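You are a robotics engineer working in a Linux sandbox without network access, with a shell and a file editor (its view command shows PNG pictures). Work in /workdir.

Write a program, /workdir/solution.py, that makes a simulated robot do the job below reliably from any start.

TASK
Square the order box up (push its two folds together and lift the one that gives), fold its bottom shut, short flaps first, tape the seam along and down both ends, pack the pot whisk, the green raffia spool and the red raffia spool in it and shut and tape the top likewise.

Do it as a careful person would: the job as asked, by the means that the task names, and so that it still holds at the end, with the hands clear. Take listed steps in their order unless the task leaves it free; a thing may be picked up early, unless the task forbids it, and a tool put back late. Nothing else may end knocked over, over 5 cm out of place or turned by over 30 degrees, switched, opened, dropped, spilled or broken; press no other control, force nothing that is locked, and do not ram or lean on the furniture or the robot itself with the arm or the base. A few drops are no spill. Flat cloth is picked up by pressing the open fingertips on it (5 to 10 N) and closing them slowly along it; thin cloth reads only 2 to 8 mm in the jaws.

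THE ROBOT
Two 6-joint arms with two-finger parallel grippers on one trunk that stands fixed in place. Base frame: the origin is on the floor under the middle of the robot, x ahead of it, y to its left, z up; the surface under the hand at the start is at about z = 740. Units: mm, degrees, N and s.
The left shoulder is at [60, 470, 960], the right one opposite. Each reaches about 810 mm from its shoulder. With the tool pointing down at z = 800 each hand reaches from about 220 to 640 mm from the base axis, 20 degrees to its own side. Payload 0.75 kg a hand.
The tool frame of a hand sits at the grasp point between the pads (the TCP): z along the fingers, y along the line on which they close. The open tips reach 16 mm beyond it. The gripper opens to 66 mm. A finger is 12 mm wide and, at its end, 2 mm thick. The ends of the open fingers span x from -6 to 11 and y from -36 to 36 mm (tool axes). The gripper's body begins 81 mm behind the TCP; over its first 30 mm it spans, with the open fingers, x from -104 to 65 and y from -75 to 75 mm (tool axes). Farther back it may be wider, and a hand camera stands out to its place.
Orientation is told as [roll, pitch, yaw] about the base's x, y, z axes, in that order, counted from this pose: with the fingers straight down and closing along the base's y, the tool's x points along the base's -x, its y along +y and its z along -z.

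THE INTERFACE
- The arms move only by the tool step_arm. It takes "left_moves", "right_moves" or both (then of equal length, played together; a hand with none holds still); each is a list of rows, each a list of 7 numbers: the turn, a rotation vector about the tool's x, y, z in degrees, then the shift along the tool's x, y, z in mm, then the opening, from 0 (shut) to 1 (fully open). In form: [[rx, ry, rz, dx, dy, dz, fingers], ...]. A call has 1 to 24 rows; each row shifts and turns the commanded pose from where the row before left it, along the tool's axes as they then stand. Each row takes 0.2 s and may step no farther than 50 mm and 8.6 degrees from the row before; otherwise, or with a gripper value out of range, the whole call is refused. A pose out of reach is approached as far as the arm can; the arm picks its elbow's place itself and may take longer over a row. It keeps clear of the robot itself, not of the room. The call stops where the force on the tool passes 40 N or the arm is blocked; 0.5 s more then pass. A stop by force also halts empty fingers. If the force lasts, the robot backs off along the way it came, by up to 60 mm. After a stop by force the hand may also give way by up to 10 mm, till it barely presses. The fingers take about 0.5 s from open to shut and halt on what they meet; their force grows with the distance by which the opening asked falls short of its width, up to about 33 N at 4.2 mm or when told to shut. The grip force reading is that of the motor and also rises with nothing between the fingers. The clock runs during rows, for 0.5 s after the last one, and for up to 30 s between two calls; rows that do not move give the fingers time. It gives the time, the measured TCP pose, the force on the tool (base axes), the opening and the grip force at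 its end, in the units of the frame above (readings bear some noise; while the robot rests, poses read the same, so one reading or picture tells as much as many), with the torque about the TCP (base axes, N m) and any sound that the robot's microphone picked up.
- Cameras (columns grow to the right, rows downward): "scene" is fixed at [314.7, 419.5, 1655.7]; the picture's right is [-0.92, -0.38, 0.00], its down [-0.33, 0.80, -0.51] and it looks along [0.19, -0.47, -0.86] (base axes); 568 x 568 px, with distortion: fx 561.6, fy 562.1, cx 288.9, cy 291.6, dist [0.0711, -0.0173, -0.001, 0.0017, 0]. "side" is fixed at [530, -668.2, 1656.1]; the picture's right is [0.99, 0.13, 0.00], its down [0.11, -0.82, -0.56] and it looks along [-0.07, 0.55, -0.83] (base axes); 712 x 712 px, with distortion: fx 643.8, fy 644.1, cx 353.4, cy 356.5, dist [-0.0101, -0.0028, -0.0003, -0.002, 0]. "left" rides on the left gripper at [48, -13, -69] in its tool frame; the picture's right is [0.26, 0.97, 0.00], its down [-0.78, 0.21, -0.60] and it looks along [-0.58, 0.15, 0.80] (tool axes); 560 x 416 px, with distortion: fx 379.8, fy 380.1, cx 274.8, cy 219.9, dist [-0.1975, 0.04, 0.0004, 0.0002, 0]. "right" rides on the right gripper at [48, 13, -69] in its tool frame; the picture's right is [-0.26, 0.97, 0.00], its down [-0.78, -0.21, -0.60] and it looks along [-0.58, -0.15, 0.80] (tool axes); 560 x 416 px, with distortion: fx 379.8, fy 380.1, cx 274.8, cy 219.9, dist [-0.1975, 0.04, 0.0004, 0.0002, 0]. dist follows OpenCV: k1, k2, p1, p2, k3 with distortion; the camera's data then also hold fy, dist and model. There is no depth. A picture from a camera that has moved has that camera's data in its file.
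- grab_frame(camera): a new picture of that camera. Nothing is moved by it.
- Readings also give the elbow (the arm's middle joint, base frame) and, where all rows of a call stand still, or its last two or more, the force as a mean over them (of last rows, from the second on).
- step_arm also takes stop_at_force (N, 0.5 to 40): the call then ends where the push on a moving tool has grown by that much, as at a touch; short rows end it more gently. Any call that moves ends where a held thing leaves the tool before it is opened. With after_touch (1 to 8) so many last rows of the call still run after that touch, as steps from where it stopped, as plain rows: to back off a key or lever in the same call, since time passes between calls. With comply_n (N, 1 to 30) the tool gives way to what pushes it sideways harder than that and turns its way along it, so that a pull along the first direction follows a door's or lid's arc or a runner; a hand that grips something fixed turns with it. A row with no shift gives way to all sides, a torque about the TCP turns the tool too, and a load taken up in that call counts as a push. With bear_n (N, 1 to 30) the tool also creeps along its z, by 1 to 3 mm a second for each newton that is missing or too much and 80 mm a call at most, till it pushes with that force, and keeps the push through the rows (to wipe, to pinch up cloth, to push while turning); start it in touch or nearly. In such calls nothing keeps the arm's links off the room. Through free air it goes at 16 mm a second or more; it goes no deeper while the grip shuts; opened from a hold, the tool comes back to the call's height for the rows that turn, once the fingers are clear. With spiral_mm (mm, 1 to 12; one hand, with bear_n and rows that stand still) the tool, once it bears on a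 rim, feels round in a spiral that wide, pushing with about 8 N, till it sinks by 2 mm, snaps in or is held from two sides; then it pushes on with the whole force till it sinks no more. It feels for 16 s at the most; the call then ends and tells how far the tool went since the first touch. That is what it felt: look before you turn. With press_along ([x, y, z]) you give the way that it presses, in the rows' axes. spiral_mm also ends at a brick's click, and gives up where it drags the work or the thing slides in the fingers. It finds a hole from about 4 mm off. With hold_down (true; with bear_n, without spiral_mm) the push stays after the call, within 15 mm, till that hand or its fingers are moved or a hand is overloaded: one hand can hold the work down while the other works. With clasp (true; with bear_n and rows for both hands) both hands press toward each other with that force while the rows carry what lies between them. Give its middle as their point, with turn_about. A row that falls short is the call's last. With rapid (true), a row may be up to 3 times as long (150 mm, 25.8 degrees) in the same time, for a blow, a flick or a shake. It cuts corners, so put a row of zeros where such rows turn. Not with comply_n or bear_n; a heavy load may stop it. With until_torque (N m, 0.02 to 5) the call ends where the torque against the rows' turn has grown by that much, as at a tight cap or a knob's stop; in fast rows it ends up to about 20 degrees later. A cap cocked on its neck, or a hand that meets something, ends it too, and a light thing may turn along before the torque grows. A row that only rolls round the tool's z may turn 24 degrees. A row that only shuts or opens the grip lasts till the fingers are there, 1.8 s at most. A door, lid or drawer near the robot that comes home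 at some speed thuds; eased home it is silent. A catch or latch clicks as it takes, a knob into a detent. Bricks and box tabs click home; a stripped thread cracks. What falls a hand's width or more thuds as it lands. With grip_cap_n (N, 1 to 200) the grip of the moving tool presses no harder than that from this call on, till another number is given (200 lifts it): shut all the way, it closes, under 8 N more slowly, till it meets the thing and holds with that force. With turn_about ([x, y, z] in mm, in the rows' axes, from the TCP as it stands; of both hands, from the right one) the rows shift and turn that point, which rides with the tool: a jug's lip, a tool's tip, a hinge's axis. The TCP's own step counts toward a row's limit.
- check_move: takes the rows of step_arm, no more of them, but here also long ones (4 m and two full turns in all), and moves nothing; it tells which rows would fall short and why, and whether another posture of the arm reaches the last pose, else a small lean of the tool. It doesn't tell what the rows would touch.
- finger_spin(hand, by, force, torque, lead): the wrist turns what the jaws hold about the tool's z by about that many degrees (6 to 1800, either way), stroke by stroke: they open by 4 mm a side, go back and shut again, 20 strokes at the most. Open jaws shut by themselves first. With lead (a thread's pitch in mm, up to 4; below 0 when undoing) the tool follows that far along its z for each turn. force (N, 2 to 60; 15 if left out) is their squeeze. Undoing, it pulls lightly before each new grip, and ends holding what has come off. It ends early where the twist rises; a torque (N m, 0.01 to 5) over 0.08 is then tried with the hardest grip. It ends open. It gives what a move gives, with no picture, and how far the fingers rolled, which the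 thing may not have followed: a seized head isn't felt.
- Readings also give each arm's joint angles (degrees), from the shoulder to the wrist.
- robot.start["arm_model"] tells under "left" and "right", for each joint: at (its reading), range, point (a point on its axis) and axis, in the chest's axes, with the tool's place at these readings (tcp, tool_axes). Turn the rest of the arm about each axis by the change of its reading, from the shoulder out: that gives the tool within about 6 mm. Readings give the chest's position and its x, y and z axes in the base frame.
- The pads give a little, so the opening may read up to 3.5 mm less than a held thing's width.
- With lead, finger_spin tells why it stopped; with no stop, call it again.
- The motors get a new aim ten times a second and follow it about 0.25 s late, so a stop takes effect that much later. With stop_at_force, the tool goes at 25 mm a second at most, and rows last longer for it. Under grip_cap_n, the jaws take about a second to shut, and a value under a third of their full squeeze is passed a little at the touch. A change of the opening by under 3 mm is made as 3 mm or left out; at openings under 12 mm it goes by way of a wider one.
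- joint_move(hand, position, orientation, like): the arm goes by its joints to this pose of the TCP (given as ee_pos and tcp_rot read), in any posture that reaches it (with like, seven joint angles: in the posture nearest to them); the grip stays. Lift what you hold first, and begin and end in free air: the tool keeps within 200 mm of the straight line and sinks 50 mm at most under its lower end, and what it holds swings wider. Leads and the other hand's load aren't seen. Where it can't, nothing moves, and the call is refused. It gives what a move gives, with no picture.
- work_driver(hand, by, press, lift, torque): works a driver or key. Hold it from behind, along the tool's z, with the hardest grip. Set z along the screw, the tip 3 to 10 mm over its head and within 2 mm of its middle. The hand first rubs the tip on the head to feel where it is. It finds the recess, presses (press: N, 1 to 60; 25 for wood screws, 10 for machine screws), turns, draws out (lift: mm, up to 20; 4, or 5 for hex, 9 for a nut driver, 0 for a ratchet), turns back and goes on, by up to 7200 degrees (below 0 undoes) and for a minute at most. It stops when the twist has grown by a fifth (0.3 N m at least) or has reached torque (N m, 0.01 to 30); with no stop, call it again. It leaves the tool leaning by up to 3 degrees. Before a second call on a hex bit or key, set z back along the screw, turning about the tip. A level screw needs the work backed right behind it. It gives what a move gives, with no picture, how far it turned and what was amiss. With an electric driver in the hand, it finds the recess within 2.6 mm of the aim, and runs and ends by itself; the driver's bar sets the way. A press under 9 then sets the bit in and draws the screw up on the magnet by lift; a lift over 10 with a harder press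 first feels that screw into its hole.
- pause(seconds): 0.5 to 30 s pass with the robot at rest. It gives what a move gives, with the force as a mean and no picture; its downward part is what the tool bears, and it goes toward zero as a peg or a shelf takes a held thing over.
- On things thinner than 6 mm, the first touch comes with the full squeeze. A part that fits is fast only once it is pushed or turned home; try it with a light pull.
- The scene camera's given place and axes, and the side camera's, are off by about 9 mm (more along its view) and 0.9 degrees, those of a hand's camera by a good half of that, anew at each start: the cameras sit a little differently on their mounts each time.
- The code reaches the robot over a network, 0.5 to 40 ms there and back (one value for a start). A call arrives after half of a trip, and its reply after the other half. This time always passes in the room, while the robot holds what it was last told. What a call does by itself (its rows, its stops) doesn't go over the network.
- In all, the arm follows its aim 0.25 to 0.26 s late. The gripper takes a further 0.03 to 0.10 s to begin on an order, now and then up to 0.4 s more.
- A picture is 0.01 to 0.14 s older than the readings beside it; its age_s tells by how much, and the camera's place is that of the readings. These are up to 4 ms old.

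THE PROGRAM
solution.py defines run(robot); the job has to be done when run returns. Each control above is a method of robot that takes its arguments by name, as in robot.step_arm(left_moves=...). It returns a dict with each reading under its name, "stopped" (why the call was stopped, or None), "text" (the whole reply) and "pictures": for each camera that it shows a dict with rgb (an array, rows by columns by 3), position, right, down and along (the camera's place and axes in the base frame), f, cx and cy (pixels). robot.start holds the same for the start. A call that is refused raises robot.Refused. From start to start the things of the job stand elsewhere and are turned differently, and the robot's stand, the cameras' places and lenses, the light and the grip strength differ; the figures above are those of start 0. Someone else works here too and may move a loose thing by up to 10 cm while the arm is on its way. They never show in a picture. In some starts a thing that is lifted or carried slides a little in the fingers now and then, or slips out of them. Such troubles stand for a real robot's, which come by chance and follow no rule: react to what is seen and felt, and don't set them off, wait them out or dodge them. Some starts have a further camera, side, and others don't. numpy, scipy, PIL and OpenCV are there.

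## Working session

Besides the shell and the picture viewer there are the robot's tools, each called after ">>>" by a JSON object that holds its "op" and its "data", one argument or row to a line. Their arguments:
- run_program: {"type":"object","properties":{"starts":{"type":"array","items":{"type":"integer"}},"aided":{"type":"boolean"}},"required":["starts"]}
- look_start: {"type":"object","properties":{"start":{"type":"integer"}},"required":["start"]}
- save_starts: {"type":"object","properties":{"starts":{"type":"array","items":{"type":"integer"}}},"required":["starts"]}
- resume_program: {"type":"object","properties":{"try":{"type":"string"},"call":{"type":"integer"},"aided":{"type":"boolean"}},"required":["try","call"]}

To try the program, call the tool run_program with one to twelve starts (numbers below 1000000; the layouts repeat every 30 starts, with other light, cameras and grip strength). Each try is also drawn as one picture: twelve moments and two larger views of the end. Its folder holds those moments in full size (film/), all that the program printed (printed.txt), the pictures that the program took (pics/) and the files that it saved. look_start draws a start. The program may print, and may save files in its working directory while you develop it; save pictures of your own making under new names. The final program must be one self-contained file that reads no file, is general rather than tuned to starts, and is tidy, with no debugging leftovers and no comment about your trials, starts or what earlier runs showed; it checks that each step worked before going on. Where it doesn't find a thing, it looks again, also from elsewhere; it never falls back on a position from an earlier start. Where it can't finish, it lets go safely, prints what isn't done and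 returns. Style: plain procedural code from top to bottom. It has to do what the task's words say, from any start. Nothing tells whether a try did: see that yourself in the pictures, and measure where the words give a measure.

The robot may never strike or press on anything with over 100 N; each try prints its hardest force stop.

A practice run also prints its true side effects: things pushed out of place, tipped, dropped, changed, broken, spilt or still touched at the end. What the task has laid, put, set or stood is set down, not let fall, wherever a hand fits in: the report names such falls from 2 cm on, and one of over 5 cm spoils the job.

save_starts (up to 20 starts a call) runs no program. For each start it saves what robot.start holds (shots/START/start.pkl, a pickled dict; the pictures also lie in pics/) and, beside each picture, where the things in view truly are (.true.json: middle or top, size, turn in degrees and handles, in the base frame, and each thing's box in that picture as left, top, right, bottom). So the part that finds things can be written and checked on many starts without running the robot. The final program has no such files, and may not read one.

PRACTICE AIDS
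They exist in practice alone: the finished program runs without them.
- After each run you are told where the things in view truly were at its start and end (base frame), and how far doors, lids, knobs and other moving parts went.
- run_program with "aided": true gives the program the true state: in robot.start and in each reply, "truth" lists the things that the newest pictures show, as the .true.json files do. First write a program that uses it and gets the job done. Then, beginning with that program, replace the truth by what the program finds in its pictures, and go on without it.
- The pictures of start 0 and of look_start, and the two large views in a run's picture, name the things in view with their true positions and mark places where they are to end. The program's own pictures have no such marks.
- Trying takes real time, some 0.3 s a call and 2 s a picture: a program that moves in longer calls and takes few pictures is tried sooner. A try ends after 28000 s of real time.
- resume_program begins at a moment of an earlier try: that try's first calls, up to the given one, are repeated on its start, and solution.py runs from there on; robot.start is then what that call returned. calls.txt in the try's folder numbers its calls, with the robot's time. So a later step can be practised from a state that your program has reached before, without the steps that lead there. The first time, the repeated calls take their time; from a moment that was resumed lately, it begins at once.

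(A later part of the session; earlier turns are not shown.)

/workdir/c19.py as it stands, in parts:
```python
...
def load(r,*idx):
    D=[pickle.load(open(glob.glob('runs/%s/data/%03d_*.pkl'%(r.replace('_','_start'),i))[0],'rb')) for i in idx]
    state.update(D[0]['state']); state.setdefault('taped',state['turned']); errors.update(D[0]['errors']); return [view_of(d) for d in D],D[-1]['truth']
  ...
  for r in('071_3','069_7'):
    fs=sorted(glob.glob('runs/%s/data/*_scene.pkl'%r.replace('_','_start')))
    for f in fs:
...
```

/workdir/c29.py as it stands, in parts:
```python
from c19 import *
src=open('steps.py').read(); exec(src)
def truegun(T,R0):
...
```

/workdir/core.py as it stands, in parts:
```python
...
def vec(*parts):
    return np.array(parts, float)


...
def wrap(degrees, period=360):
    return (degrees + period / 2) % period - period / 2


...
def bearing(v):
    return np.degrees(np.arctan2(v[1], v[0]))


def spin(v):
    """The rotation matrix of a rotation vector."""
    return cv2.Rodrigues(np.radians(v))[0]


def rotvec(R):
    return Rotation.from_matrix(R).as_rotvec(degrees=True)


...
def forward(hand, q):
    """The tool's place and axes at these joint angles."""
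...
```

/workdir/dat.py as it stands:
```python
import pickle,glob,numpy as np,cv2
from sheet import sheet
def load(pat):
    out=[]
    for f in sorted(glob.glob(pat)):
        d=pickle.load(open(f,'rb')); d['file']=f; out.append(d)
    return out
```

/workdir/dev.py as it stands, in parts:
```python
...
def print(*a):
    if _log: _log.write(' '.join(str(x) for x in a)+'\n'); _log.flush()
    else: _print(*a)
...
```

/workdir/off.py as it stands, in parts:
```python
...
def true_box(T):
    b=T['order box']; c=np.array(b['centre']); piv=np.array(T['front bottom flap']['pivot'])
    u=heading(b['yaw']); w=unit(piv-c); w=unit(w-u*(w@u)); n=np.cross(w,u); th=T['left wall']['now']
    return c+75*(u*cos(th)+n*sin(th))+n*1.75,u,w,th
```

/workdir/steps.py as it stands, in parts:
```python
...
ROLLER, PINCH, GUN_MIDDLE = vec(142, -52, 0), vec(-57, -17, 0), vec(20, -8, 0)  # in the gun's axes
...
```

```bash
cd /workdir; ./S
```

```text
100_start21: cal 0.90 <red #42 reach_for red r 0.81 [523 219] err [92 -13]>
  ! carry: the fingers have missed the red raffia spool
 <red> <pot> make_@84 make_@93 make_@102 make_@111 squar@133[436 -135 -106] stand@144 seat@161 fold_@173 shut_@194[386 -148 -46] <tap> r[-56,31] r[-23,29] g(-4/-0) g(-8/1) r[-10,9] g(-7/3) r[-13,7] g(-9/5) r[-16,7] g(-8/8) g(-20/12)
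  ! CLOSE 22 row 3/8 [373 -73 1123] touch:1192
 g(-52/23) g(22/-1) shut_@265[386 -145 -47]
  ! #268 tape_shades min -0.01 med 0.49 nan 0 [47 48 50 50 52 51 53 53 51 52 50 48 50 26 -1 1 1 1 0 2]
 shut_@273[386 -145 -47] shut_@293[386 -147 -46] <tap> r[-68,33] r[-30,27] g(1/5) g(-9/4) r[-9,-7] g(-8/5) r[-13,-7] g(-6/6) r[-10,-6] g(-8/9) g(-11/8)
  ! CLOSE 17 row 3/9 [373 -70 1121] touch:1192
 g(-11/9) g(-0/-3) shut_@367[386 -145 -47] shove@380[389 -142 -85] tip_o@392 stand@404 sprea@421[378 -74 -90] pack@425 <pot> pack@448 <gre> pack@469 <red> seat@497 fold_@510 shut_@531[390 -155 -48] <tap> r[-70,34] r[-26,27] g(-1/3) g(-6/2) r[-6,10] g(-10/4) r[-14,6] g(-6/5) r[-13,4] g(1/5) g(2/5)
  ! CLOSE 16 row 3/8 [381 -76 1046] touch:1192
 g(-4/6) g(-4/-3) shut_@603[389 -152 -48]
  ! #606 tape_shades min 0.02 med 0.50 nan 0 [48 49 52 52 53 54 55 54 51 51 51 49 51 50 48 26 21 19 13 2]
 shut_@611[389 -152 -48] shut_@632[389 -154 -48] <tap> r[-40,26] r[-25,31] g(-6/-3) g(-12/0) r[-10,9] g(-5/0) r[-4,-7] g(-8/0) r[-5,-1] g(-2/-0) g(1/-1) g(-2/0) g(1/2) shut_@707[389 -151 -48]
  ! END T[390 -151 802] yaw -48 wz -100 th 88 bot 89 89 90 90 top 91 90 90 90 t 1260.9
```

```bash
cd /workdir; ./S 100 | head -40 | cut -c1-900
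```

```text
100_start18: cal 0.89 <red> <pot> make_@77 make_@86 squar@107[430 -113 -92] stand@119 seat@136 fold_@148 shut_@167[381 -149 -49] <tap> r[-61,30] r[-26,27] g(-5/4) g(-9/2) r[-13,11] g(-4/3) r[-11,8] g(6/1) r[-1,7] g(7/1) g(7/0) g(-1/3) g(3/-0) shut_@237[383 -145 -48]
  ! #240 tape_shades min 0.00 med 0.49 nan 0 [43 45 47 49 50 50 51 51 50 50 50 49 49 49 48 1 0 0 10 49]
 shut_@245[382 -145 -48] shut_@264[380 -146 -49] <tap> r[-49,32] r[-25,29] g(-9/-1) g(-17/1) r[-14,12] g(-24/7) r[-26,10] g(-41/14) r[-45,6] g(-69/25) g(-87/31)
  ! CLOSE 15 row 3/8 [367 -72 1111] touch:1192
 g(-99/35) g(-37/-14) shut_@334[382 -143 -48]
  ! #337 tape_shades min -0.00 med 0.48 nan 0 [44 46 47 49 50 50 49 49 50 50 49 48 48 47 47 1 0 -0 18 47]
 shut_@342[382 -143 -48] shut_@361[378 -144 -49] <tap>
  ! #371 take_gun:1110 stopped in row 7 (right hand): the held thing left the tool;
  ! take_gun: a held thing has slipped out of the fingers
 shut_@385[382 -145 -48] shut_@389[382 -145 -48] shut_@410[379 -146 -49] <tap> r[-43,31] r[-22,31]
  ! #435 tape:1206 heard: thud | stopped in row 1 (right hand): the held thing left the tool;
  ! tape: a held thing has slipped out of the fingers
 <tap>
  ! #454 take_gun:1113 stopped in row 4 (right hand):  40 N ;
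 shut_@475[262 -149 -81]
  ! shut_and_tape@475 #475 [262 -149 -81 87 90 90 90 90] 0.75 T[265 -144 871] -82 wz 98 th 87 bot 92 93 90 90 top 0 0 1 0
 shut_@479[259 -145 -83]
  ! shut_and_tape@479 #479 [259 -145 -83 86 90 90 91 89] 0.86 T[265 -144 871] -82 wz 98 th 87 bot 92 93 90 89 top 0 0 1 0
  ! Stopped: the seam can't be taped. Not done: shutting and taping its bottom, packing the pot whisk, packing the green raffia spool, packing the red raf
  ! END T[265 -144 871] yaw -82 wz 98 th 87 bot 92 93 90 89 top 0 0 1 0 t 848.9


100_start19: cal 0.89 <pot> make_@57 make_@66 squar@87[425 -101 -91] stand@105 seat@120 fold_@133 shut_@154[385 -151 -48] <tap> r[-42,27] r[-21,30] g(-2/-4) g(-8/-0) r[-9,10] g(-8/-0) r[-8,8] g(-2/0) r[-5,7] g(1/-0) g(2/-0) g(-6/2) g(1/1) shut_@225[384 -148 -48] shove@238[400 -144 -86] tip_o@250 stand@264 sprea@281[382 -77 -88] pack@285 <pot> pack@308 <gre> pack@329 <red> seat@359 fold_@371 shut_@391[392 -150 -50] <tap> r[-62,30] r[-22,31] g(-5/3) g(-5/1) r[-6,11] g(-3/1) r[-7,10] g(-5/2) r[-8,9] g(-9/5) g(-7/5) g(-16/7) g(-12/-2) shut_@459[390 -146 -49]
  ! END T[390 -142 802] yaw -48 wz -100 th 88 bot 89 89 90 90 top 91 90 90 90 t 859.1


100_start20: cal 0.90 <red> <pot> make_@73 make_@82 squar@103[427 -96 -93] stand@117 seat@128 fold_@140 shut_@159[379 -145 -50] <tap> r[-42,28] r[-21,31] g(-6/-1) g(-9/1) r[-10,10] g(-5/1) r[-6,9] g(-4/0) r[-4,9] g(-2/0) g(0/1) g(-8/2) g(-1/1) shut_@232[380 -142 -49] shove@245[399 -143 -86] tip_o@256 stand@269 sprea@286[380 -67 -88] pack@290 <pot> pack@310 <gre> pack@332 <red> seat@365 fold_@379 shut_@403[381 -147 -49] <tap> r[-41,31] r[-27,30] g(1/-3) g(-5/0) r[-7,8] g(-1/0) r[-6,7] g(0/0) r[-4,7] g(1/-0) g(4/-0) g(-1/1) g(8/1) shut_@475[379 -139 -47]
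  ! END T[379 -140 802] yaw -47 wz -100 th 88 bot 89 89 90 90 top 91 90 90 90 t 877.9


100_start21: cal 0.90 <red #42 reach_for red r 0.81 [523 219] err [92 -13]>
  ! carry: the fingers have missed the red raffia spool
 <red> <pot> make_@84 make_@93 make_@102 make_@111 squar@133[436 -135 -106] stand@144 seat@161 fold_@173 shut_@194[386 -148 -46] <tap> r[-56,31] r[-23,29] g(-4/-0) g(-8/1) r[-10,9] g(-7/3) r[-13,7] g(-9/5) r[-16,7] g(-8/8) g(-20/12)
  ! CLOSE 22 row 3/8 [373 -73 1123] touch:1192
 g(-52/23) g(22/-1) shut_@265[386 -145 -47]
  ! #268 tape_shades min -0.01 med 0.49 nan 0 [47 48 50 50 52 51 53 53 51 52 50 48 50 26 -1 1 1 1 0 2]
 shut_@273[386 -145 -47] shut_@293[386 -147 -46] <tap> r[-68,33] r[-30,27] g(1/5) g(-9/4) r[-9,-7] g(-8/5) r[-13,-7] g(-6/6) r[-10,-6] g(-8/9) g(-11/8)
  ! CLOSE 17 row 3/9 [373 -70 1121] touch:1192
 g(-11/9) g(-0/-3) shut_@367[386 -145 -47] shove@380[389 -142 -85] tip_o@392 stand@404 sprea@421[378 -74 -90] pack@425 <pot> pack@448 <gre> pack@469 <red> seat@497 fold_@510 shut_@531[390 -155 -48] <tap> r[-70,34] r[-26,27] g(-1/3) g(-6/2) r[-6,10] g(-10/4) r[-14,6] g(-6/5) r[-13,4] g(1/5) g(2/5)
  ! CLOSE 16 row 3/8 [381 -76 1046] touch:1192
```

View /workdir/runs/100_start18/film.png

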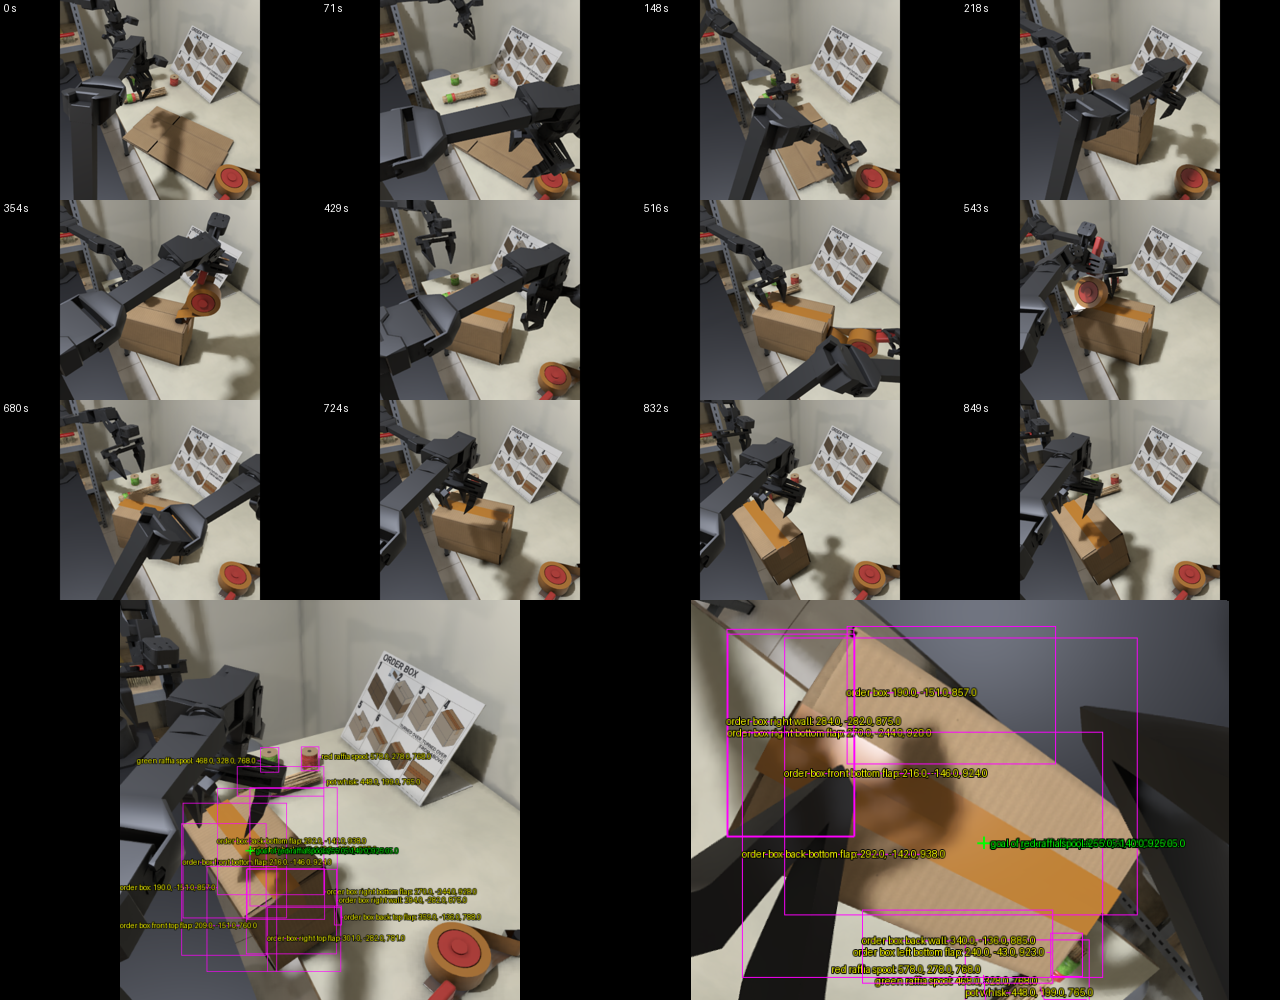

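```bash
cd /workdir; ./L 220 100_start18 | sed -n '/@167/,$p' | grep -v "heard: rip$" | cut -c1-200 | head -90; ls runs/100_start18/data | tail -45 | tr '\n' ' '
```

```text
shut_and_tape@167 #167 [381 -149 -49 88 90 90 90 90] 0.89 T[379 -146 876] -48 th 88 bot 92 93 90 90 top 0 0 2 -1
#178 reach_for tape  0.80 [501 -464 15] err [-0 -0]
#188 roller_offset [-61  30]
#191 roller_offset [-26  27]
  g#195 [151 -5 -74] e [-2 0 -5] c [4 -9] p150
   #196 tape:1209 heard: rip, rip
  g#199 [100 -9 11] e [-4 0 -1] c [3 2] p98 rrr
#200 roller_offset [-13  11]
  g#202 [51 -4 11] e [-5 -1 -4] c [2 3] p101 r
#203 roller_offset [-11   8]
  g#205 [-0 6 12] e [-5 1 -1] c [2 1] p102 r
#206 roller_offset [-1  7]
   #208 touch:1192 heard: rip, rip
  g#209 [-58 7 11] e [-5 -0 -1] c [1 1] p102 rr
  g#211 [-117 7 12] e [-7 -0 -0] c [2 0] p102 r
  g#213 [-157 -1 -6] e [-1 -8 -18] c [1 3] p101 r
  g#217 [-154 3 -48] e [7 3 -18] c [-0 -0] p26
   #218 tape:1223 heard: snap, rip
   #219 tape:1225 heard: snap
shut_and_tape@237 #237 [383 -145 -48 88 90 90 90 90] 0.91 T[379 -141 876] -47 th 88 bot 92 93 90 90 top 0 0 0 0
#240 tape_shades min 0.00 med 0.49 nan 0 [43 45 47 49 50 50 51 51 50 50 50 49 49 49 48 1 0 0 10 49]
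#241 tape_shades min 0.31 med 0.52 nan 0
shut_and_tape@245 #245 [382 -145 -48 88 90 90 95 104] 0.91 T[379 -141 876] -47 th 88 bot 92 93 90 90 top 0 0 0 0
shut_and_tape@264 #264 [380 -146 -49 88 90 90 90 90] 0.89 T[377 -142 876] -47 th 88 bot 92 93 90 90 top 0 0 2 -1
#273 reach_for tape  0.78 [520 -460 14] err [1 0]
#283 roller_offset [-49  32]
#286 roller_offset [-25  29]
  g#291 [151 -9 -69] e [-3 0 -4] c [-1 -6] p151 rr
  g#295 [106 -17 11] e [-0 -3 -3] c [1 1] p97 r
#296 roller_offset [-14  12]
  g#298 [61 -24 11] e [0 -6 -5] c [-2 7] p100
#299 roller_offset [-26  10]
   #300 touch:1192 heard: snap
  g#301 [2 -41 14] e [-1 -7 -8] c [-1 14] p102
#302 roller_offset [-45   6]
  g#305 [-53 -69 17] e [2 -9 -13] c [-1 25] p102
  g#307 [-97 -87 23] e [6 -6 -11] c [-0 31] p100
   CLOSE 15 row 3/8 [367 -72 1111] touch:1192
  g#309 [-141 -99 14] e [3 -12 -19] c [-5 35] p98
  g#314 [-156 -37 -24] e [11 4 -8] c [-14 6] p21
shut_and_tape@334 #334 [382 -143 -48 88 90 90 90 91] 0.91 T[378 -139 876] -47 th 87 bot 92 93 90 90 top 0 0 1 0
#337 tape_shades min -0.00 med 0.48 nan 0 [44 46 47 49 50 50 49 49 50 50 49 48 48 47 47 1 0 -0 18 47]
#338 tape_shades min 0.29 med 0.51 nan 0 [57 57 57 57 56 56 55 53 54 52 51 50 49 49 48 29 34 38 42 44]
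shut_and_tape@342 #342 [382 -143 -48 88 90 90 88 105] 0.91 T[378 -139 876] -47 th 87 bot 92 93 90 90 top 0 0 1 0
shut_and_tape@361 #361 [378 -144 -49 88 90 90 90 90] 0.89 T[376 -141 876] -47 th 87 bot 92 93 90 90 top 0 0 3 -2
#369 reach_for tape  0.80 [514 -459 17] err [1 0]
   #371 take_gun:1110 stopped in row 7 (right hand): the held thing left the tool;
take_gun: a held thing has slipped out of the fingers
shut_and_tape@385 #385 [382 -145 -48 88 90 90 90 91] 0.91 T[378 -141 876] -47 th 87 bot 92 93 90 90 top 0 0 1 -1
shut_and_tape@389 #389 [382 -145 -48 88 90 90 95 104] 0.91 T[378 -141 876] -47 th 87 bot 92 93 90 90 top 0 0 1 -1
shut_and_tape@410 #410 [379 -146 -49 88 90 90 90 90] 0.88 T[376 -143 876] -47 th 87 bot 92 93 90 90 top 0 0 3 -2
#420 reach_for tape  0.77 [523 -464 21] err [1 -1]
#431 roller_offset [-43  31]
#434 roller_offset [-22  31]
   #435 tape:1206 heard: thud | stopped in row 1 (right hand): the held thing left the tool;
tape: a held thing has slipped out of the fingers
#439 recognise tape  0.86 [666 -317 146] err [128 54]
#450 reach_for tape  0.74 [669 -316 146] err [-0 -7]
   #454 take_gun:1113 stopped in row 4 (right hand): the force on the tool passed its limit at 40 N ;
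shut_and_tape@475 #475 [262 -149 -81 87 90 90 90 90] 0.75 T[265 -144 871] -82 wz 98 th 87 bot 92 93 90 90 top 0 0 1 0
shut_and_tape@479 #479 [259 -145 -83 86 90 90 91 89] 0.86 T[265 -144 871] -82 wz 98 th 87 bot 92 93 90 89 top 0 0 1 0
Stopped: the seam can't be taped. Not done: shutting and taping its bottom, packing the pot whisk, packing the green raffia spool, packing the red raffia spool, shutting and taping its top.
END T[265 -144 871] yaw -82 wz 98 th 87 bot 92 93 90 89 top 0 0 1 0 t 848.9
314_scene.pkl 329_right.pkl 332_scene.pkl 333_left.pkl 334_right.pkl 337_left.pkl 338_right.pkl 340_scene.pkl 341_left.pkl 342_right.pkl 360_scene.pkl 361_right.pkl 362_left.pkl 366_right.pkl 368_right.pkl 376_right.pkl 380_right.pkl 383_scene.pkl 384_left.pkl 385_right.pkl 387_scene.pkl 388_left.pkl 389_right.pkl 409_scene.pkl 410_right.pkl 411_left.pkl 415_right.pkl 417_right.pkl 426_left.pkl 431_left.pkl 434_left.pkl 439_right.pkl 442_right.pkl 445_right.pkl 447_right.pkl 466_right.pkl 469_scene.pkl 470_left.pkl 471_right.pkl 473_scene.pkl 474_left.pkl 475_right.pkl 477_scene.pkl 478_left.pkl 479_right.pkl 
```

```bash
cd /workdir; for r in 098_start17 100_start19 100_start20 100_start21; do echo $r; ./L 220 $r | grep -E "g#|tape_shades|snap|roller_off" | grep -v "heard: rip" | sed -E 's/ +/ /g; s/#[0-9]+ //; s/roller_offset //' | awk '{printf "%s |", $0; if ($0 ~ /tape_shades/) printf "\n"}' | sed 's/ g\[/\n [/g' | cut -c1-200; done
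```

```text
098_start17
[-53 28] |[-24 29] |
 [152 1 -60] e [-1 0 -5] c [-1 -5] p153 r |
 [152 1 -60] e [-2 1 -3] c [-1 -5] p151 |
 [153 6 -12] e [-5 -0 -5] c [0 -6] p147 r |
 [104 -10 11] e [-2 -2 -4] c [3 2] p97 r |[-10 10] |
 [65 -8 11] e [-2 -2 -2] c [1 3] p97 r |[-11 9] |
 [12 -5 11] e [-3 -1 -2] c [1 3] p98 rr |[-9 7] |
 [-53 -2 11] e [-6 -2 -1] c [0 2] p99 rr |
 [-107 -3 10] e [-6 -3 -1] c [-0 3] p99 r |
 [-155 -12 -3] e [-4 -10 -17] c [1 5] p99 r |
 [-155 -7 -26] e [10 2 -1] c [-2 -0] p23 |
 [-153 -10 -36] e [8 1 -3] c [-3 -0] p24 r |
 [-154 -9 -68] e [10 2 4] c [-3 -1] p26 r |
 [-154 -2 -64] e [11 2 5] c [-5 -2] p26 |
 [-153 -6 -4] e [12 2 2] c [-7 -3] p26 | tape:1223 heard: snap |tape_shades min 0.18 med 0.48 nan 0 [44 45 47 49 49 49 50 50 49 51 50 50 49 48 48 38 30 25 22 18] |
tape_shades min 0.15 med 0.53 nan 0 [59 58 59 59 58 59 57 55 55 54 52 51 49 50 48 16 15 17 16 19] |
100_start19
[-42 27] |[-21 30] |
 [151 -2 -60] e [1 -0 -5] c [-4 -3] p153 r |
 [102 -8 11] e [-3 -1 -1] c [-1 -0] p97 rr |[-9 10] |
 [64 -8 10] e [-2 -2 -1] c [0 -0] p97 r |[-8 8] |
 [13 -2 11] e [-3 -2 -0] c [-3 0] p97 r |[-5 7] |
 [-51 1 10] e [-6 -1 -0] c [-3 -0] p98 rr |
 [-108 2 10] e [-6 2 -0] c [-3 -0] p99 r |
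 [-155 -6 -5] e [-8 -9 -16] c [-3 2] p97 r |
 [-154 1 -32] e [2 5 -11] c [1 -4] p21 r | tape:1225 heard: snap |tape_shades min 0.16 med 0.47 nan 0 [42 45 46 48 49 49 49 49 48 48 48 47 47 46 47 27 23 19 17 16] |
tape_shades min 0.19 med 0.50 nan 0 [55 56 57 56 56 54 54 53 52 51 50 49 48 48 48 19 20 21 25 31] |
[-62 30] |[-22 31] |
 [152 -5 -68] e [-1 -2 -7] c [3 -9] p150 rrr | tape:1209 heard: snap, rip, rip |
 [123 -5 10] e [5 -2 -1] c [5 1] p92 rrr |[-6 11] |
 [80 -3 11] e [4 -2 -1] c [3 1] p94 r |[-7 10] |
 [24 -5 11] e [4 -2 -2] c [5 2] p95 r |[-8 9] |
 [-46 -9 11] e [2 -1 -3] c [3 5] p98 rr |
 [-107 -7 12] e [1 2 -3] c [2 5] p100 rr |
 [-154 -16 -3] e [-1 -9 -16] c [2 7] p99 r |
 [-154 -12 -35] e [8 2 -10] c [-2 4] p22 r | tape:1223 heard: snap, rip, snap, rip | tape:1225 heard: snap |tape_shades min 0.18 med 0.47 nan 0 [41 43 45 47 48 49 50 50 49 49 48 47 47 47 47 27 24 19 1
tape_shades min 0.25 med 0.51 nan 0 [56 56 57 56 56 56 55 55 54 52 51 50 49 48 47 25 25 28 31 34] |
100_start20
[-42 28] |[-21 31] |
 [151 -6 -61] e [2 -0 -6] c [-1 -3] p152 r |
 [101 -9 10] e [-3 -2 -3] c [-1 1] p97 rrr |[-10 10] |
 [59 -5 11] e [-3 -2 -2] c [-2 1] p98 r |[-6 9] |
 [8 -4 11] e [-3 -2 -1] c [-0 0] p98 r |[-4 9] |
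 [-54 -2 11] e [-5 -3 -1] c [-2 0] p99 rr |
 [-110 0 11] e [-5 0 -1] c [-3 1] p99 r |
 [-155 -8 -5] e [-6 -9 -16] c [-1 2] p98 r |
 [-154 -1 -20] e [6 3 -0] c [1 -3] p21 r | tape:1225 heard: snap |tape_shades min 0.19 med 0.49 nan 0 [44 45 47 49 50 51 51 52 51 50 50 49 49 49 49 44 38 29 23 19] |
tape_shades min 0.37 med 0.51 nan 0 |
[-41 31] |[-27 30] |
 [154 1 -56] e [0 0 -0] c [-3 -4] p151 rrr |
 [106 -5 11] e [-1 -5 -3] c [-1 0] p96 rrr |[-7 8] |
 [66 -1 10] e [-2 -4 -1] c [-3 0] p97 r |[-6 7] |
 [15 0 11] e [-2 -4 -1] c [-2 0] p97 rr |[-4 7] |
 [-48 1 11] e [-4 -5 -1] c [-0 -0] p98 r |
 [-101 4 10] e [-2 -4 -1] c [-1 -0] p98 rr |
 [-153 -1 2] e [-7 -11 -10] c [-2 1] p98 r |
 [-153 8 -31] e [2 2 -11] c [1 -3] p22 r | tape:1225 heard: snap |tape_shades min 0.21 med 0.50 nan 0 [44 46 48 50 51 53 53 54 54 52 52 51 51 49 49 35 30 27 23 21] |
tape_shades min 0.34 med 0.55 nan 0 |
100_start21
[-56 31] |[-23 29] |
 [151 -4 -67] e [-2 -1 -6] c [-0 -6] p151 r |
 [103 -8 10] e [-1 -4 -4] c [2 1] p99 rr |[-10 9] |
 [59 -7 11] e [-1 -3 -4] c [-1 3] p101 r |[-13 7] |
 [6 -9 11] e [-0 -4 -3] c [-0 5] p102 r |[-16 7] |
 [-59 -8 11] e [-2 -3 -4] c [-3 8] p103 rr |
 [-126 -20 14] e [-7 -1 -6] c [-2 12] p107 r |
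 [-144 -52 17] e [11 0 -8] c [-4 23] p101 |
 [-151 22 -30] e [6 2 -7] c [-1 -12] p23 | tape:1225 heard: snap |tape_shades min -0.01 med 0.49 nan 0 [47 48 50 50 52 51 53 53 51 52 50 48 50 26 -1 1 1 1 0 2] |
tape_shades min 0.16 med 0.52 nan 0 [60 60 59 57 58 59 55 56 55 52 51 52 51 51 51 16 16 17 22 22] |
[-68 33] |[-30 27] |
 [153 1 -75] e [-3 -1 -10] c [5 -8] p150 |
 [101 -9 11] e [-1 -3 -5] c [4 4] p99 rrr |[-9 -7] |
 [58 -8 11] e [-2 -2 -3] c [2 5] p101 r |[-13 -7] |
 [7 -6 11] e [-1 -2 -2] c [2 6] p101 r |[-10 -6] |
 [-53 -8 13] e [-3 -1 -1] c [-3 9] p101 rr |
 [-110 -11 13] e [-2 -2 -0] c [-1 8] p101 r |
 [-154 -11 -1] e [-5 -6 -14] c [-3 9] p99 r |
 [-154 -0 -27] e [3 3 -3] c [-3 -5] p23 r | tape:1225 heard: snap |tape_shades min 0.28 med 0.49 nan 0 [44 44 48 49 49 51 51 50 50 49 48 49 49 48 49 41 36 32 28 28] |
tape_shades min 0.15 med 0.52 nan 0 [59 60 59 58 56 55 56 55 53 52 51 51 49 50 51 19 15 17 20 23] |
[-70 34] |[-26 27] |
 [152 -1 -69] e [-2 1 -7] c [3 -9] p150 rrrr | tape:1209 heard: snap, rip, rip |
 [113 -6 11] e [2 -1 -4] c [6 2] p95 rr |[-6 10] |
 [60 -10 11] e [-1 -2 -5] c [4 4] p100 rr |[-14 6] |
 [8 -6 12] e [-1 -3 -3] c [3 5] p100 r |[-13 4] |
 [-54 1 12] e [-0 -2 -1] c [1 5] p101 rr |
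 [-109 2 11] e [-2 -0 -1] c [-1 5] p101 r |
 [-153 -4 -1] e [-2 -8 -13] c [2 6] p99 r |
 [-154 -4 -29] e [5 1 -10] c [-3 2] p22 r | tape:1225 heard: snap |tape_shades min 0.02 med 0.50 nan 0 [48 49 52 52 53 54 55 54 51 51 51 49 51 50 48 26 21 19 13 2] |
tape_shades min 0.20 med 0.57 nan 0 [59 58 61 60 62 60 60 60 58 58 56 56 54 54 53 20 21 24 23 23] |
[-40 26] |[-25 31] |
 [153 -6 -51] e [0 -1 0] c [-3 -3] p153 r | touch:1192 heard: snap, rip |
 [106 -12 11] e [-2 -5 -6] c [-1 0] p96 rr |[-10 9] |
 [67 -5 10] e [-2 -2 -3] c [-2 0] p97 r |[-4 -7] |
 [16 -8 11] e [-1 -5 -1] c [-1 0] p97 rr |[-5 -1] |
 [-44 -2 10] e [-1 -4 -1] c [-2 -0] p98 r |
 [-101 1 11] e [-2 -4 -1] c [-3 -1] p98 rr |
 [-149 -2 4] e [-5 -8 -8] c [-4 0] p98 r |
 [-153 1 -18] e [5 -1 -3] c [2 -4] p21 r | tape:1225 heard: snap |tape_shades min 0.23 med 0.49 nan 0 [42 44 46 47 49 51 52 50 50 50 50 50 51 49 48 28 24 24 23 25] |
tape_shades min 0.18 med 0.54 nan 0 [60 59 61 60 59 57 58 57 55 55 54 54 51 52 52 21 18 22 22 26] |
```

```bash
cd /workdir; ./V 3 520 100_21:606,710,268:r 100_18:240,337,439:r
```

```text
(no output)
```

View /workdir/v/a.png

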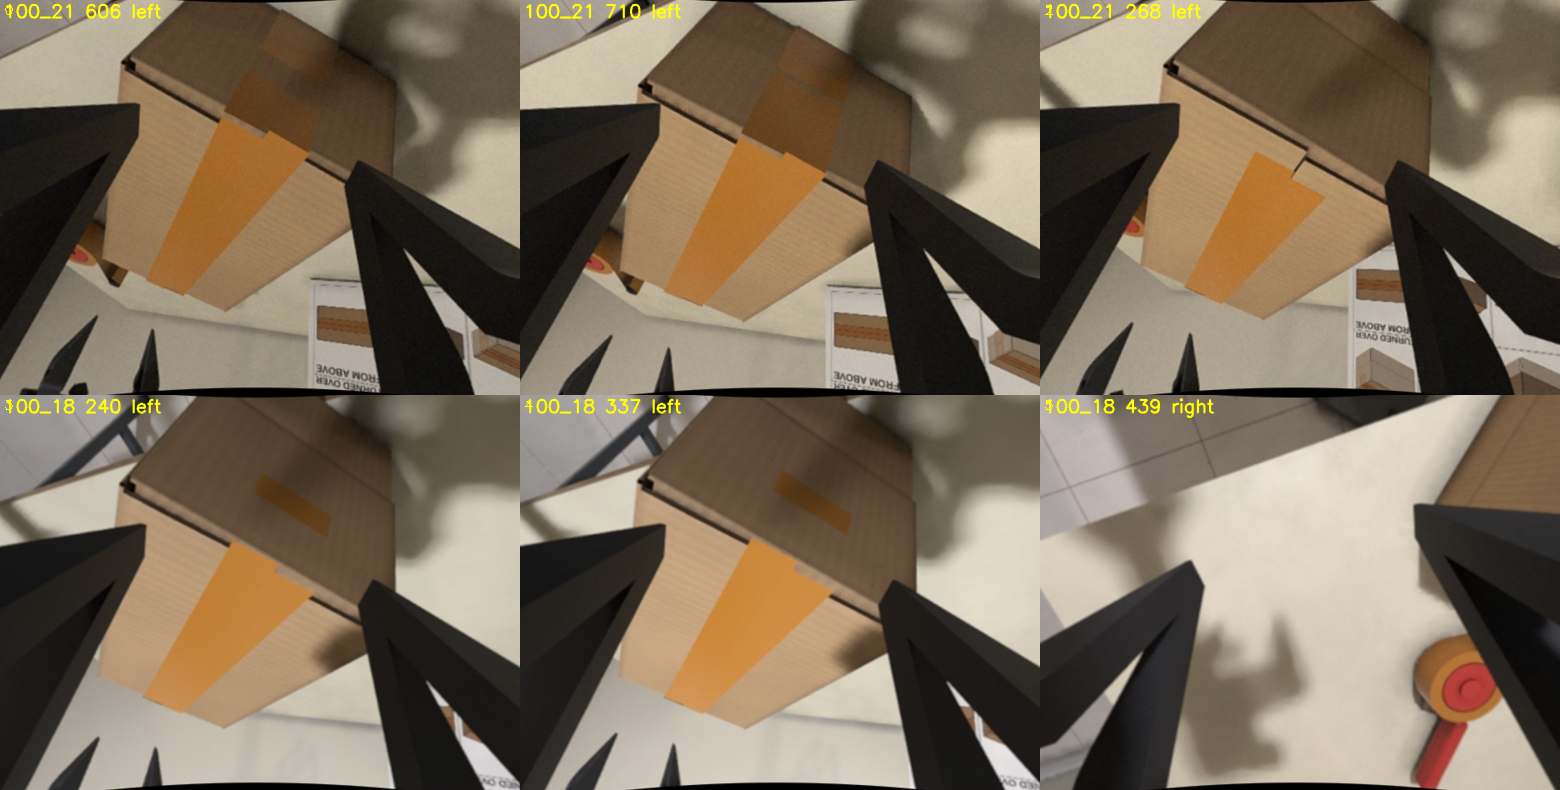

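```bash
cd /workdir; ls runs | tr '\n' ' ' | cut -c1-2500; echo; python3 - <<'E'
import glob,pickle
import collections
c=collections.defaultdict(list)
for f in sorted(glob.glob('runs/0[5-9]*/data/*_right.pkl')):
    try: d=pickle.load(open(f,'rb'))
    except Exception: continue
    g=d['truth'].get('red tape gun')
    if g and g['centre'][2]>830: c[f.split('/')[1]].append(f.split('/')[-1][:3])
print(dict(c))
E
cat off.py
```

```text
003_start27 004_start27 005_start10 006_start10 007_start10 008_start10 009_start10 010_start10 011_start10 012_start10 013_start10 014_start27 015_start27 016_start27 017_start27 018_start27 019_start27 020_start27 021_start10 022_start1 022_start8 023_start10 024_start10 025_start10 026_start10 027_start10 028_start10 029_start10 030_start10 031_start10 032_start7 033_start7 034_start7 035_start7 036_start7 037_start7 038_start7 039_start7 040_start7 041_start7 042_start7 043_start7 044_start7 045_start7 046_start7 047_start7 048_start7 049_start27 049_start7 050_start10 050_start14 050_start18 050_start23 050_start27 050_start3 050_start5 050_start7 051_start7 052_start7 053_start7 054_start7 055_start7 056_start7 057_start7 058_start7 059_start7 060_start7 061_start7 062_start7 063_start7 064_start7 065_start7 066_start7 067_start7 068_start7 069_start7 070_start7 071_start0 071_start1 071_start18 071_start3 072_start1 073_start1 074_start1 075_start1 076_start0 076_start1 076_start18 076_start3 077_start0 078_start0 079_start0 080_start0 081_start0 082_start0 083_start1 084_start0 085_start0 086_start18 086_start2 086_start3 086_start4 086_start5 086_start6 087_start2 088_start18 089_start18 090_start10 090_start11 090_start8 090_start9 091_start12 091_start13 091_start14 091_start15 091_start16 091_start17 092_start15 093_start17 094_start13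 095_start13 096_start17 097_start17 098_start17 099_start18 099_start19 099_start20 099_start21 099_start22 099_start23 100_start18 100_start19 100_start20 100_start21 

{'058_start7': ['185', '195']}
# offline harness: exec core+see and feed pickles
import sys,time
from dat import *
exec(open('/workdir/core.py').read()+open('/workdir/see.py').read())
np.set_printoptions(precision=1,suppress=True,linewidth=200)
def reset():
    state.update(table={},taped=False)
    for k in errors: errors[k]=errors[k]*0
def view_of(d):
    global call,reading
    call=lambda *a,**k:{'pictures':{d['name']:d['cam']}}
    reading=lambda h:d['read'][h] if 'read' in d else (*d['pose'][h],d['q'][h])
    v=look(d['name']); v['d']=d; return v
PAL=np.uint8([[0,0,0],[200,200,200],[80,130,170],[0,0,255],[0,200,0],[0,150,255]])
def draw(v,parts=(),raw=False,crop=None):
    if raw:
        c=v['d']['cam']; K=np.array([[c['f'],0,c['cx']],[0,c['fy'],c['cy']],[0,0,1]])
        im=cv2.remap(c['rgb'][...,::-1].copy(),*cv2.initUndistortRectifyMap(K,c['dist'],None,v['lens'],v['colours'].shape[::-1],cv2.CV_32FC1),1)
    else:
        im=PAL[v['colours']]; o=np.int32(v["outline"][v["outline"][:,2]>0]); im[o[:,1],o[:,0]]=(255,0,255)
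    k=2; im=cv2.resize(im,None,fx=k,fy=k,interpolation=cv2.INTER_CUBIC if raw else cv2.INTER_NEAREST); S=silhouettes(v,parts)
    for _,p in S: cv2.polylines(im,[np.int32((p*k+(k-1)/2)*16)],True,(255,255,0),1,cv2.LINE_AA,4)
    if crop is not None and S:
        P=np.vstack([p for _,p in S])*k; c=(P.min(0)+P.max(0))/2; r=np.ptp(P,axis=0).max()/2+crop
        im=cv2.getRectSubPix(im,(int(min(2*r,1400)),)*2,(float(c[0]),float(c[1])))
    return im
def true_box(T):
    b=T['order box']; c=np.array(b['centre']); piv=np.array(T['front bottom flap']['pivot'])
    u=heading(b['yaw']); w=unit(piv-c); w=unit(w-u*(w@u)); n=np.cross(w,u); th=T['left wall']['now']
    return c+75*(u*cos(th)+n*sin(th))+n*1.75,u,w,th
```

```bash
cd /workdir; python3 - <<'E'
from off import *
ims=[]
for i in('185','195'):
    d=pickle.load(open('runs/058_start7/data/%s_right.pkl'%i,'rb'))
    ims.append(d['cam']['rgb'][...,::-1])
cv2.imwrite('v/a.png',np.hstack(ims))
E
```

```text
(no output)
```

View /workdir/v/a.png

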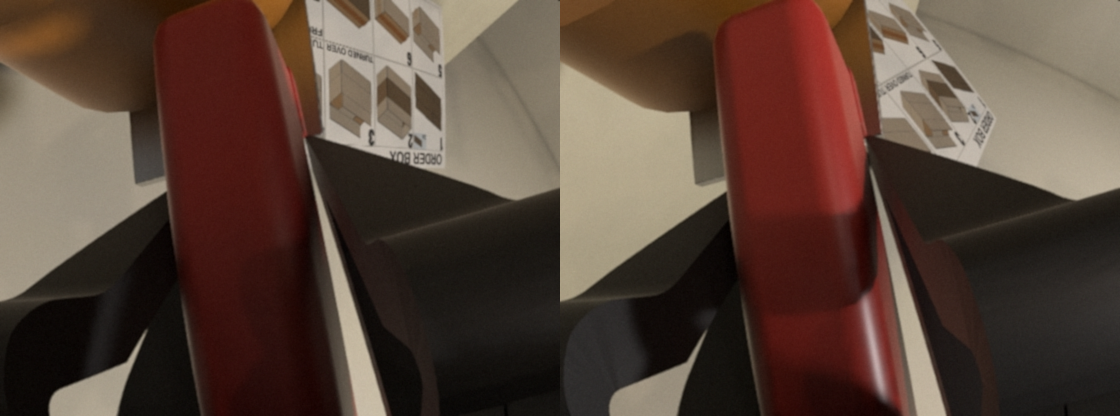

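```bash
cd /workdir; cat > c32.py <<'E'
from off import *
import glob,re
exec(open('steps.py').read())
def tg(g,R0):
    c=np.array(g['centre']); h=np.array(g['handles'][0])
    def res(x):
        R=spin(x)
        return np.r_[(c+R@vec(-93.4,-17,0)-h),(np.degrees(np.arccos(R[2,2]))-g['tilt']),0.1*(R[:,1]+R0[:,1])*57,wrap(bearing(R[:,0])-g['yaw'])*np.hypot(R[0,0],R[1,0])]
    return c,spin(least_squares(res,rotvec(R0@spin(Y*-50)@np.diag([1.,-1,-1]))).x)
for r in sys.argv[1:]:
    print(r); last=0
    for f in sorted(glob.glob('runs/%s/data/*_scene.pkl'%r.replace('_','_start'))):
        d=pickle.load(open(f,'rb'))
        if 'gunrep' not in d['tag'] or 'red tape gun' not in d['truth']: continue
        n=int(f.split('/')[-1][:3])
        if n-last>20: print('  grip force',d.get('gf'))
        last=n
        p,R=forward('right',d['read']['right'][2]+d['errors']['right'][6:]); c,Rg=tg(d['truth']['red tape gun'],R)
        C,u,w,th=true_box(d['truth']); B=spin(Z*bearing(u)); M=R.T@Rg
        print('  %d'%n,'roller',np.round((c+Rg@ROLLER-C-Z*63)@B),'tilt %.0f yaw %.0f'%(Rg[2,2]*57,Rg[:,2]@u*57),'| swing %.1f'%np.degrees(np.arctan2(M[2,0],M[0,0])),'twist %.1f'%(M[1,0]*57),'roll %.1f'%(M[1,2]*57),'pinch',np.round((c+Rg@PINCH-p)@R),'hold',d['state']['hold'])
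E
python3 c32.py 100_18 100_21 100_20; grep -h "right_gripper_force" runs/100_start*/printed.txt | head -3; head -c 600 runs/100_start18/calls.txt
```

```text
100_18
  grip force None
  195 roller [151.  -5. -74.] tilt -9 yaw 4 | swing 42.3 twist -3.9 roll -9.0 pinch [18. -0. -5.] hold [46.1  8. ]
  199 roller [100.  -9.  11.] tilt 2 yaw 3 | swing 40.7 twist 1.5 roll -5.1 pinch [15.  1. -9.] hold [46.1  8. ]
  202 roller [51. -4. 11.] tilt 3 yaw 2 | swing 39.5 twist 4.1 roll -3.9 pinch [ 15.   2. -10.] hold [44.7  8. ]
  205 roller [-0.  6. 12.] tilt 1 yaw 2 | swing 39.5 twist 4.5 roll -4.7 pinch [ 14.   2. -10.] hold [43.6  8. ]
  209 roller [-58.   7.  11.] tilt 1 yaw 1 | swing 39.6 twist 4.2 roll -3.0 pinch [ 15.   2. -10.] hold [43.7  8. ]
  211 roller [-117.    7.   12.] tilt 0 yaw 2 | swing 39.3 twist 4.5 roll -4.2 pinch [ 15.   2. -11.] hold [43.7  8. ]
  213 roller [-157.   -1.   -6.] tilt 3 yaw 1 | swing 38.6 twist 5.0 roll -2.1 pinch [ 16.   2. -12.] hold [43.7  8. ]
  217 roller [-154.    3.  -48.] tilt -0 yaw -0 | swing 38.2 twist 6.4 roll -2.2 pinch [ 16.  -3. -16.] hold [43.7  8. ]
  grip force None
  291 roller [151.  -9. -69.] tilt -6 yaw -1 | swing 45.2 twist -3.4 roll -5.0 pinch [11.  1. -7.] hold [47.5  4. ]
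  295 roller [106. -17.  11.] tilt 1 yaw 1 | swing 43.4 twist 0.8 roll -4.7 pinch [  8.   1. -11.] hold [47.5  4. ]
  298 roller [ 61. -24.  11.] tilt 7 yaw -2 | swing 37.9 twist 2.9 roll -1.3 pinch [  6.   2. -11.] hold [46.  4.]
  301 roller [  2. -41.  14.] tilt 14 yaw -1 | swing 29.0 twist 4.6 roll -1.0 pinch [  4.   3. -12.] hold [44.5  4. ]
  305 roller [-53. -69.  17.] tilt 25 yaw -1 | swing 14.9 twist 4.2 roll 1.0 pinch [  0.   3. -12.] hold [43.  4.]
  307 roller [-97. -87.  23.] tilt 31 yaw -0 | swing 5.7 twist 1.6 roll 0.1 pinch [ -3.   4. -12.] hold [43.  4.]
  309 roller [-141.  -99.   14.] tilt 35 yaw -5 | swing 0.4 twist 0.4 roll 5.1 pinch [ -5.   4. -11.] hold [43.  4.]
  314 roller [-156.  -37.  -24.] tilt 6 yaw -14 | swing 20.5 twist 3.0 roll -3.2 pinch [  3.  -4. -17.] hold [43.  4.]
100_21
  grip force None
  221 roller [151.  -4. -67.] tilt -6 yaw -0 | swing 44.8 twist -2.2 roll -4.4 pinch [ 11.  -1. -11.] hold [46.9  5. ]
  225 roller [103.  -8.  10.] tilt 1 yaw 2 | swing 44.3 twist 2.0 roll -3.4 pinch [ 11.  -4. -12.] hold [46.9  5. ]
  228 roller [59. -7. 11.] tilt 3 yaw -1 | swing 41.6 twist 3.9 roll -1.0 pinch [ 10.  -5. -13.] hold [45.9  5. ]
  231 roller [ 6. -9. 11.] tilt 5 yaw -0 | swing 38.1 twist 5.0 roll -1.1 pinch [  9.  -5. -13.] hold [44.6  5. ]
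  235 roller [-59.  -8.  11.] tilt 8 yaw -3 | swing 33.9 twist 5.9 roll 1.0 pinch [  7.  -4. -13.] hold [43.1  5. ]
  237 roller [-126.  -20.   14.] tilt 12 yaw -2 | swing 28.9 twist 7.9 roll 0.4 pinch [  5.  -4. -15.] hold [43.1  5. ]
  239 roller [-144.  -52.   17.] tilt 23 yaw -4 | swing 17.2 twist 4.9 roll 3.5 pinch [  2.  -2. -16.] hold [43.1  5. ]
  246 roller [-151.   22.  -30.] tilt -12 yaw -1 | swing 40.8 twist 4.6 roll 10.1 pinch [ 14.  -5. -14.] hold [43.1  5. ]
  grip force None
  323 roller [153.   1. -75.] tilt -8 yaw 5 | swing 41.3 twist -3.4 roll -8.7 pinch [ 13.  -1. -15.] hold [44.9  5. ]
  327 roller [101.  -9.  11.] tilt 4 yaw 4 | swing 38.9 twist 2.5 roll -3.9 pinch [ 14.  -4. -16.] hold [44.9  5. ]
  330 roller [58. -8. 11.] tilt 5 yaw 2 | swing 37.0 twist 3.8 roll -2.4 pinch [ 13.  -5. -16.] hold [44.1  5. ]
  333 roller [ 7. -6. 11.] tilt 6 yaw 2 | swing 35.1 twist 3.9 roll -2.8 pinch [ 13.  -4. -17.] hold [42.7  5. ]
  337 roller [-53.  -8.  13.] tilt 9 yaw -3 | swing 30.1 twist 3.2 roll 2.7 pinch [ 10.  -3. -19.] hold [41.7  5. ]
  339 roller [-110.  -11.   13.] tilt 8 yaw -1 | swing 28.9 twist 3.7 roll 1.2 pinch [ 11.  -3. -20.] hold [41.7  5. ]
  341 roller [-154.  -11.   -1.] tilt 9 yaw -3 | swing 28.5 twist 3.1 roll 3.5 pinch [ 10.  -3. -20.] hold [41.7  5. ]
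  348 roller [-154.   -0.  -27.] tilt -5 yaw -3 | swing 30.3 twist 4.7 roll 4.9 pinch [ 17.  -5. -17.] hold [41.7  5. ]
  grip force None
  560 roller [152.  -1. -69.] tilt -9 yaw 3 | swing 41.4 twist -3.0 roll -8.4 pinch [ 12.  -2. -15.] hold [45.2  4. ]
  564 roller [113.  -6.  11.] tilt 2 yaw 6 | swing 40.8 twist -0.5 roll -6.9 pinch [ 13.  -4. -16.] hold [45.2  4. ]
  567 roller [ 60. -10.  11.] tilt 4 yaw 4 | swing 38.1 twist 3.1 roll -4.9 pinch [ 13.  -4. -16.] hold [44.7  4. ]
  570 roller [ 8. -6. 12.] tilt 5 yaw 3 | swing 36.3 twist 3.8 roll -4.0 pinch [ 12.  -4. -17.] hold [43.2  4. ]
  574 roller [-54.   1.  12.] tilt 5 yaw 1 | swing 34.0 twist 4.1 roll -1.9 pinch [ 11.  -3. -18.] hold [41.8  4. ]
  576 roller [-109.    2.   11.] tilt 5 yaw -1 | swing 33.2 twist 4.0 roll -1.2 pinch [ 11.  -4. -18.] hold [41.8  4. ]
  578 roller [-153.   -4.   -1.] tilt 6 yaw 2 | swing 33.4 twist 3.6 roll -2.4 pinch [ 11.  -4. -19.] hold [41.8  4. ]
  583 roller [-154.   -4.  -29.] tilt 2 yaw -3 | swing 31.8 twist 4.6 roll -2.0 pinch [ 15.  -7. -17.] hold [41.8  4. ]
  grip force None
  662 roller [153.  -6. -51.] tilt -3 yaw -3 | swing 47.3 twist -1.0 roll -0.8 pinch [ 9.  0. -8.] hold [48.4  8. ]
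  666 roller [106. -12.  11.] tilt 0 yaw -1 | swing 46.8 twist 0.2 roll -1.0 pinch [10. -2. -8.] hold [48.4  8. ]
  669 roller [67. -5. 10.] tilt 0 yaw -2 | swing 45.5 twist 0.4 roll 0.2 pinch [ 9. -2. -9.] hold [47.4  8. ]
  672 roller [16. -8. 11.] tilt 0 yaw -1 | swing 45.3 twist 1.1 roll -1.3 pinch [ 9. -3. -9.] hold [47.2  8. ]
  676 roller [-44.  -2.  10.] tilt -0 yaw -2 | swing 43.9 twist 1.2 roll 0.2 pinch [ 8. -3. -9.] hold [46.8  8. ]
  678 roller [-101.    1.   11.] tilt -1 yaw -3 | swing 42.9 twist 1.5 roll 0.5 pinch [ 8. -3. -9.] hold [46.8  8. ]
  680 roller [-149.   -2.    4.] tilt 0 yaw -4 | swing 41.6 twist 1.6 roll 2.0 pinch [  7.  -2. -10.] hold [46.8  8. ]
  687 roller [-153.    1.  -18.] tilt -4 yaw 2 | swing 41.1 twist 3.2 roll 2.2 pinch [11. -6. -8.] hold [46.8  8. ]
100_20
  grip force None
  187 roller [151.  -6. -61.] tilt -3 yaw -1 | swing 46.1 twist -1.5 roll -1.3 pinch [12.  3. -8.] hold [48.6  6. ]
  191 roller [101.  -9.  10.] tilt 1 yaw -1 | swing 46.1 twist 0.0 roll 0.2 pinch [ 11.   2. -10.] hold [48.6  6. ]
  194 roller [59. -5. 11.] tilt 1 yaw -2 | swing 45.0 twist 1.0 roll 0.3 pinch [ 10.   3. -11.] hold [47.6  6. ]
  197 roller [ 8. -4. 11.] tilt 0 yaw -0 | swing 44.7 twist 1.3 roll -0.9 pinch [ 10.   2. -11.] hold [47.1  6. ]
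  201 roller [-54.  -2.  11.] tilt 0 yaw -2 | swing 44.3 twist 1.6 roll 0.7 pinch [ 10.   2. -11.] hold [46.9  6. ]
  203 roller [-110.    0.   11.] tilt 1 yaw -3 | swing 43.3 twist 2.0 roll 1.4 pinch [  9.   1. -11.] hold [46.9  6. ]
  205 roller [-155.   -8.   -5.] tilt 2 yaw -1 | swing 43.2 twist 2.0 roll 0.8 pinch [  9.   1. -11.] hold [46.9  6. ]
  212 roller [-154.   -1.  -20.] tilt -3 yaw 1 | swing 42.1 twist 3.1 roll 1.3 pinch [  8.  -3. -11.] hold [46.9  6. ]
  grip force None
  432 roller [154.   1. -56.] tilt -4 yaw -3 | swing 46.8 twist -2.1 roll -1.5 pinch [ 12.   3. -10.] hold [48.1  4. ]
  436 roller [106.  -5.  11.] tilt 0 yaw -1 | swing 45.9 twist 0.2 roll -0.4 pinch [ 11.   2. -11.] hold [48.1  4. ]
  439 roller [66. -1. 10.] tilt 0 yaw -3 | swing 45.0 twist 0.5 roll 1.3 pinch [ 10.   2. -10.] hold [47.5  4. ]
  442 roller [15.  0. 11.] tilt 0 yaw -2 | swing 44.7 twist 0.9 roll 0.0 pinch [ 10.   1. -11.] hold [47.  4.]
  446 roller [-48.   1.  11.] tilt -0 yaw -0 | swing 44.2 twist 1.3 roll -2.5 pinch [ 10.   2. -12.] hold [46.7  4. ]
  448 roller [-101.    4.   10.] tilt -0 yaw -1 | swing 43.4 twist 1.1 roll -1.1 pinch [ 10.   2. -11.] hold [46.7  4. ]
  450 roller [-153.   -1.    2.] tilt 1 yaw -2 | swing 43.3 twist 1.6 roll -0.1 pinch [  9.   2. -11.] hold [46.7  4. ]
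  455 roller [-153.    8.  -31.] tilt -3 yaw 1 | swing 42.6 twist 3.8 roll 0.5 pinch [  9.  -3. -11.] hold [46.7  4. ]
1 0.9 s joint_move
2 1.7 s joint_move
3 7.3 s step_arm
4 8.2 s step_arm
5 8.2 s grab_frame
6 8.4 s grab_frame
7 8.6 s grab_frame
8 15.9 s step_arm
9 15.9 s grab_frame
10 19.0 s step_arm
11 19.0 s grab_frame
12 19.1 s grab_frame
13 24.6 s step_arm
14 24.6 s grab_frame
15 26.5 s step_arm
16 26.5 s grab_frame
17 26.6 s grab_frame
18 29.5 s step_arm
19 31.5 s step_arm
20 31.5 s grab_frame
21 35.0 s step_arm
22 35.0 s grab_frame
23 35.1 s grab_frame
24 40.6 s step_arm
25 41.3 s step_arm
26 41.3 s grab_frame
27 43.8 s step_arm
28 43.8 s grab_frame
29 43.9 s grab_frame
30 47.1 s step_arm
31 60.9 s st
```

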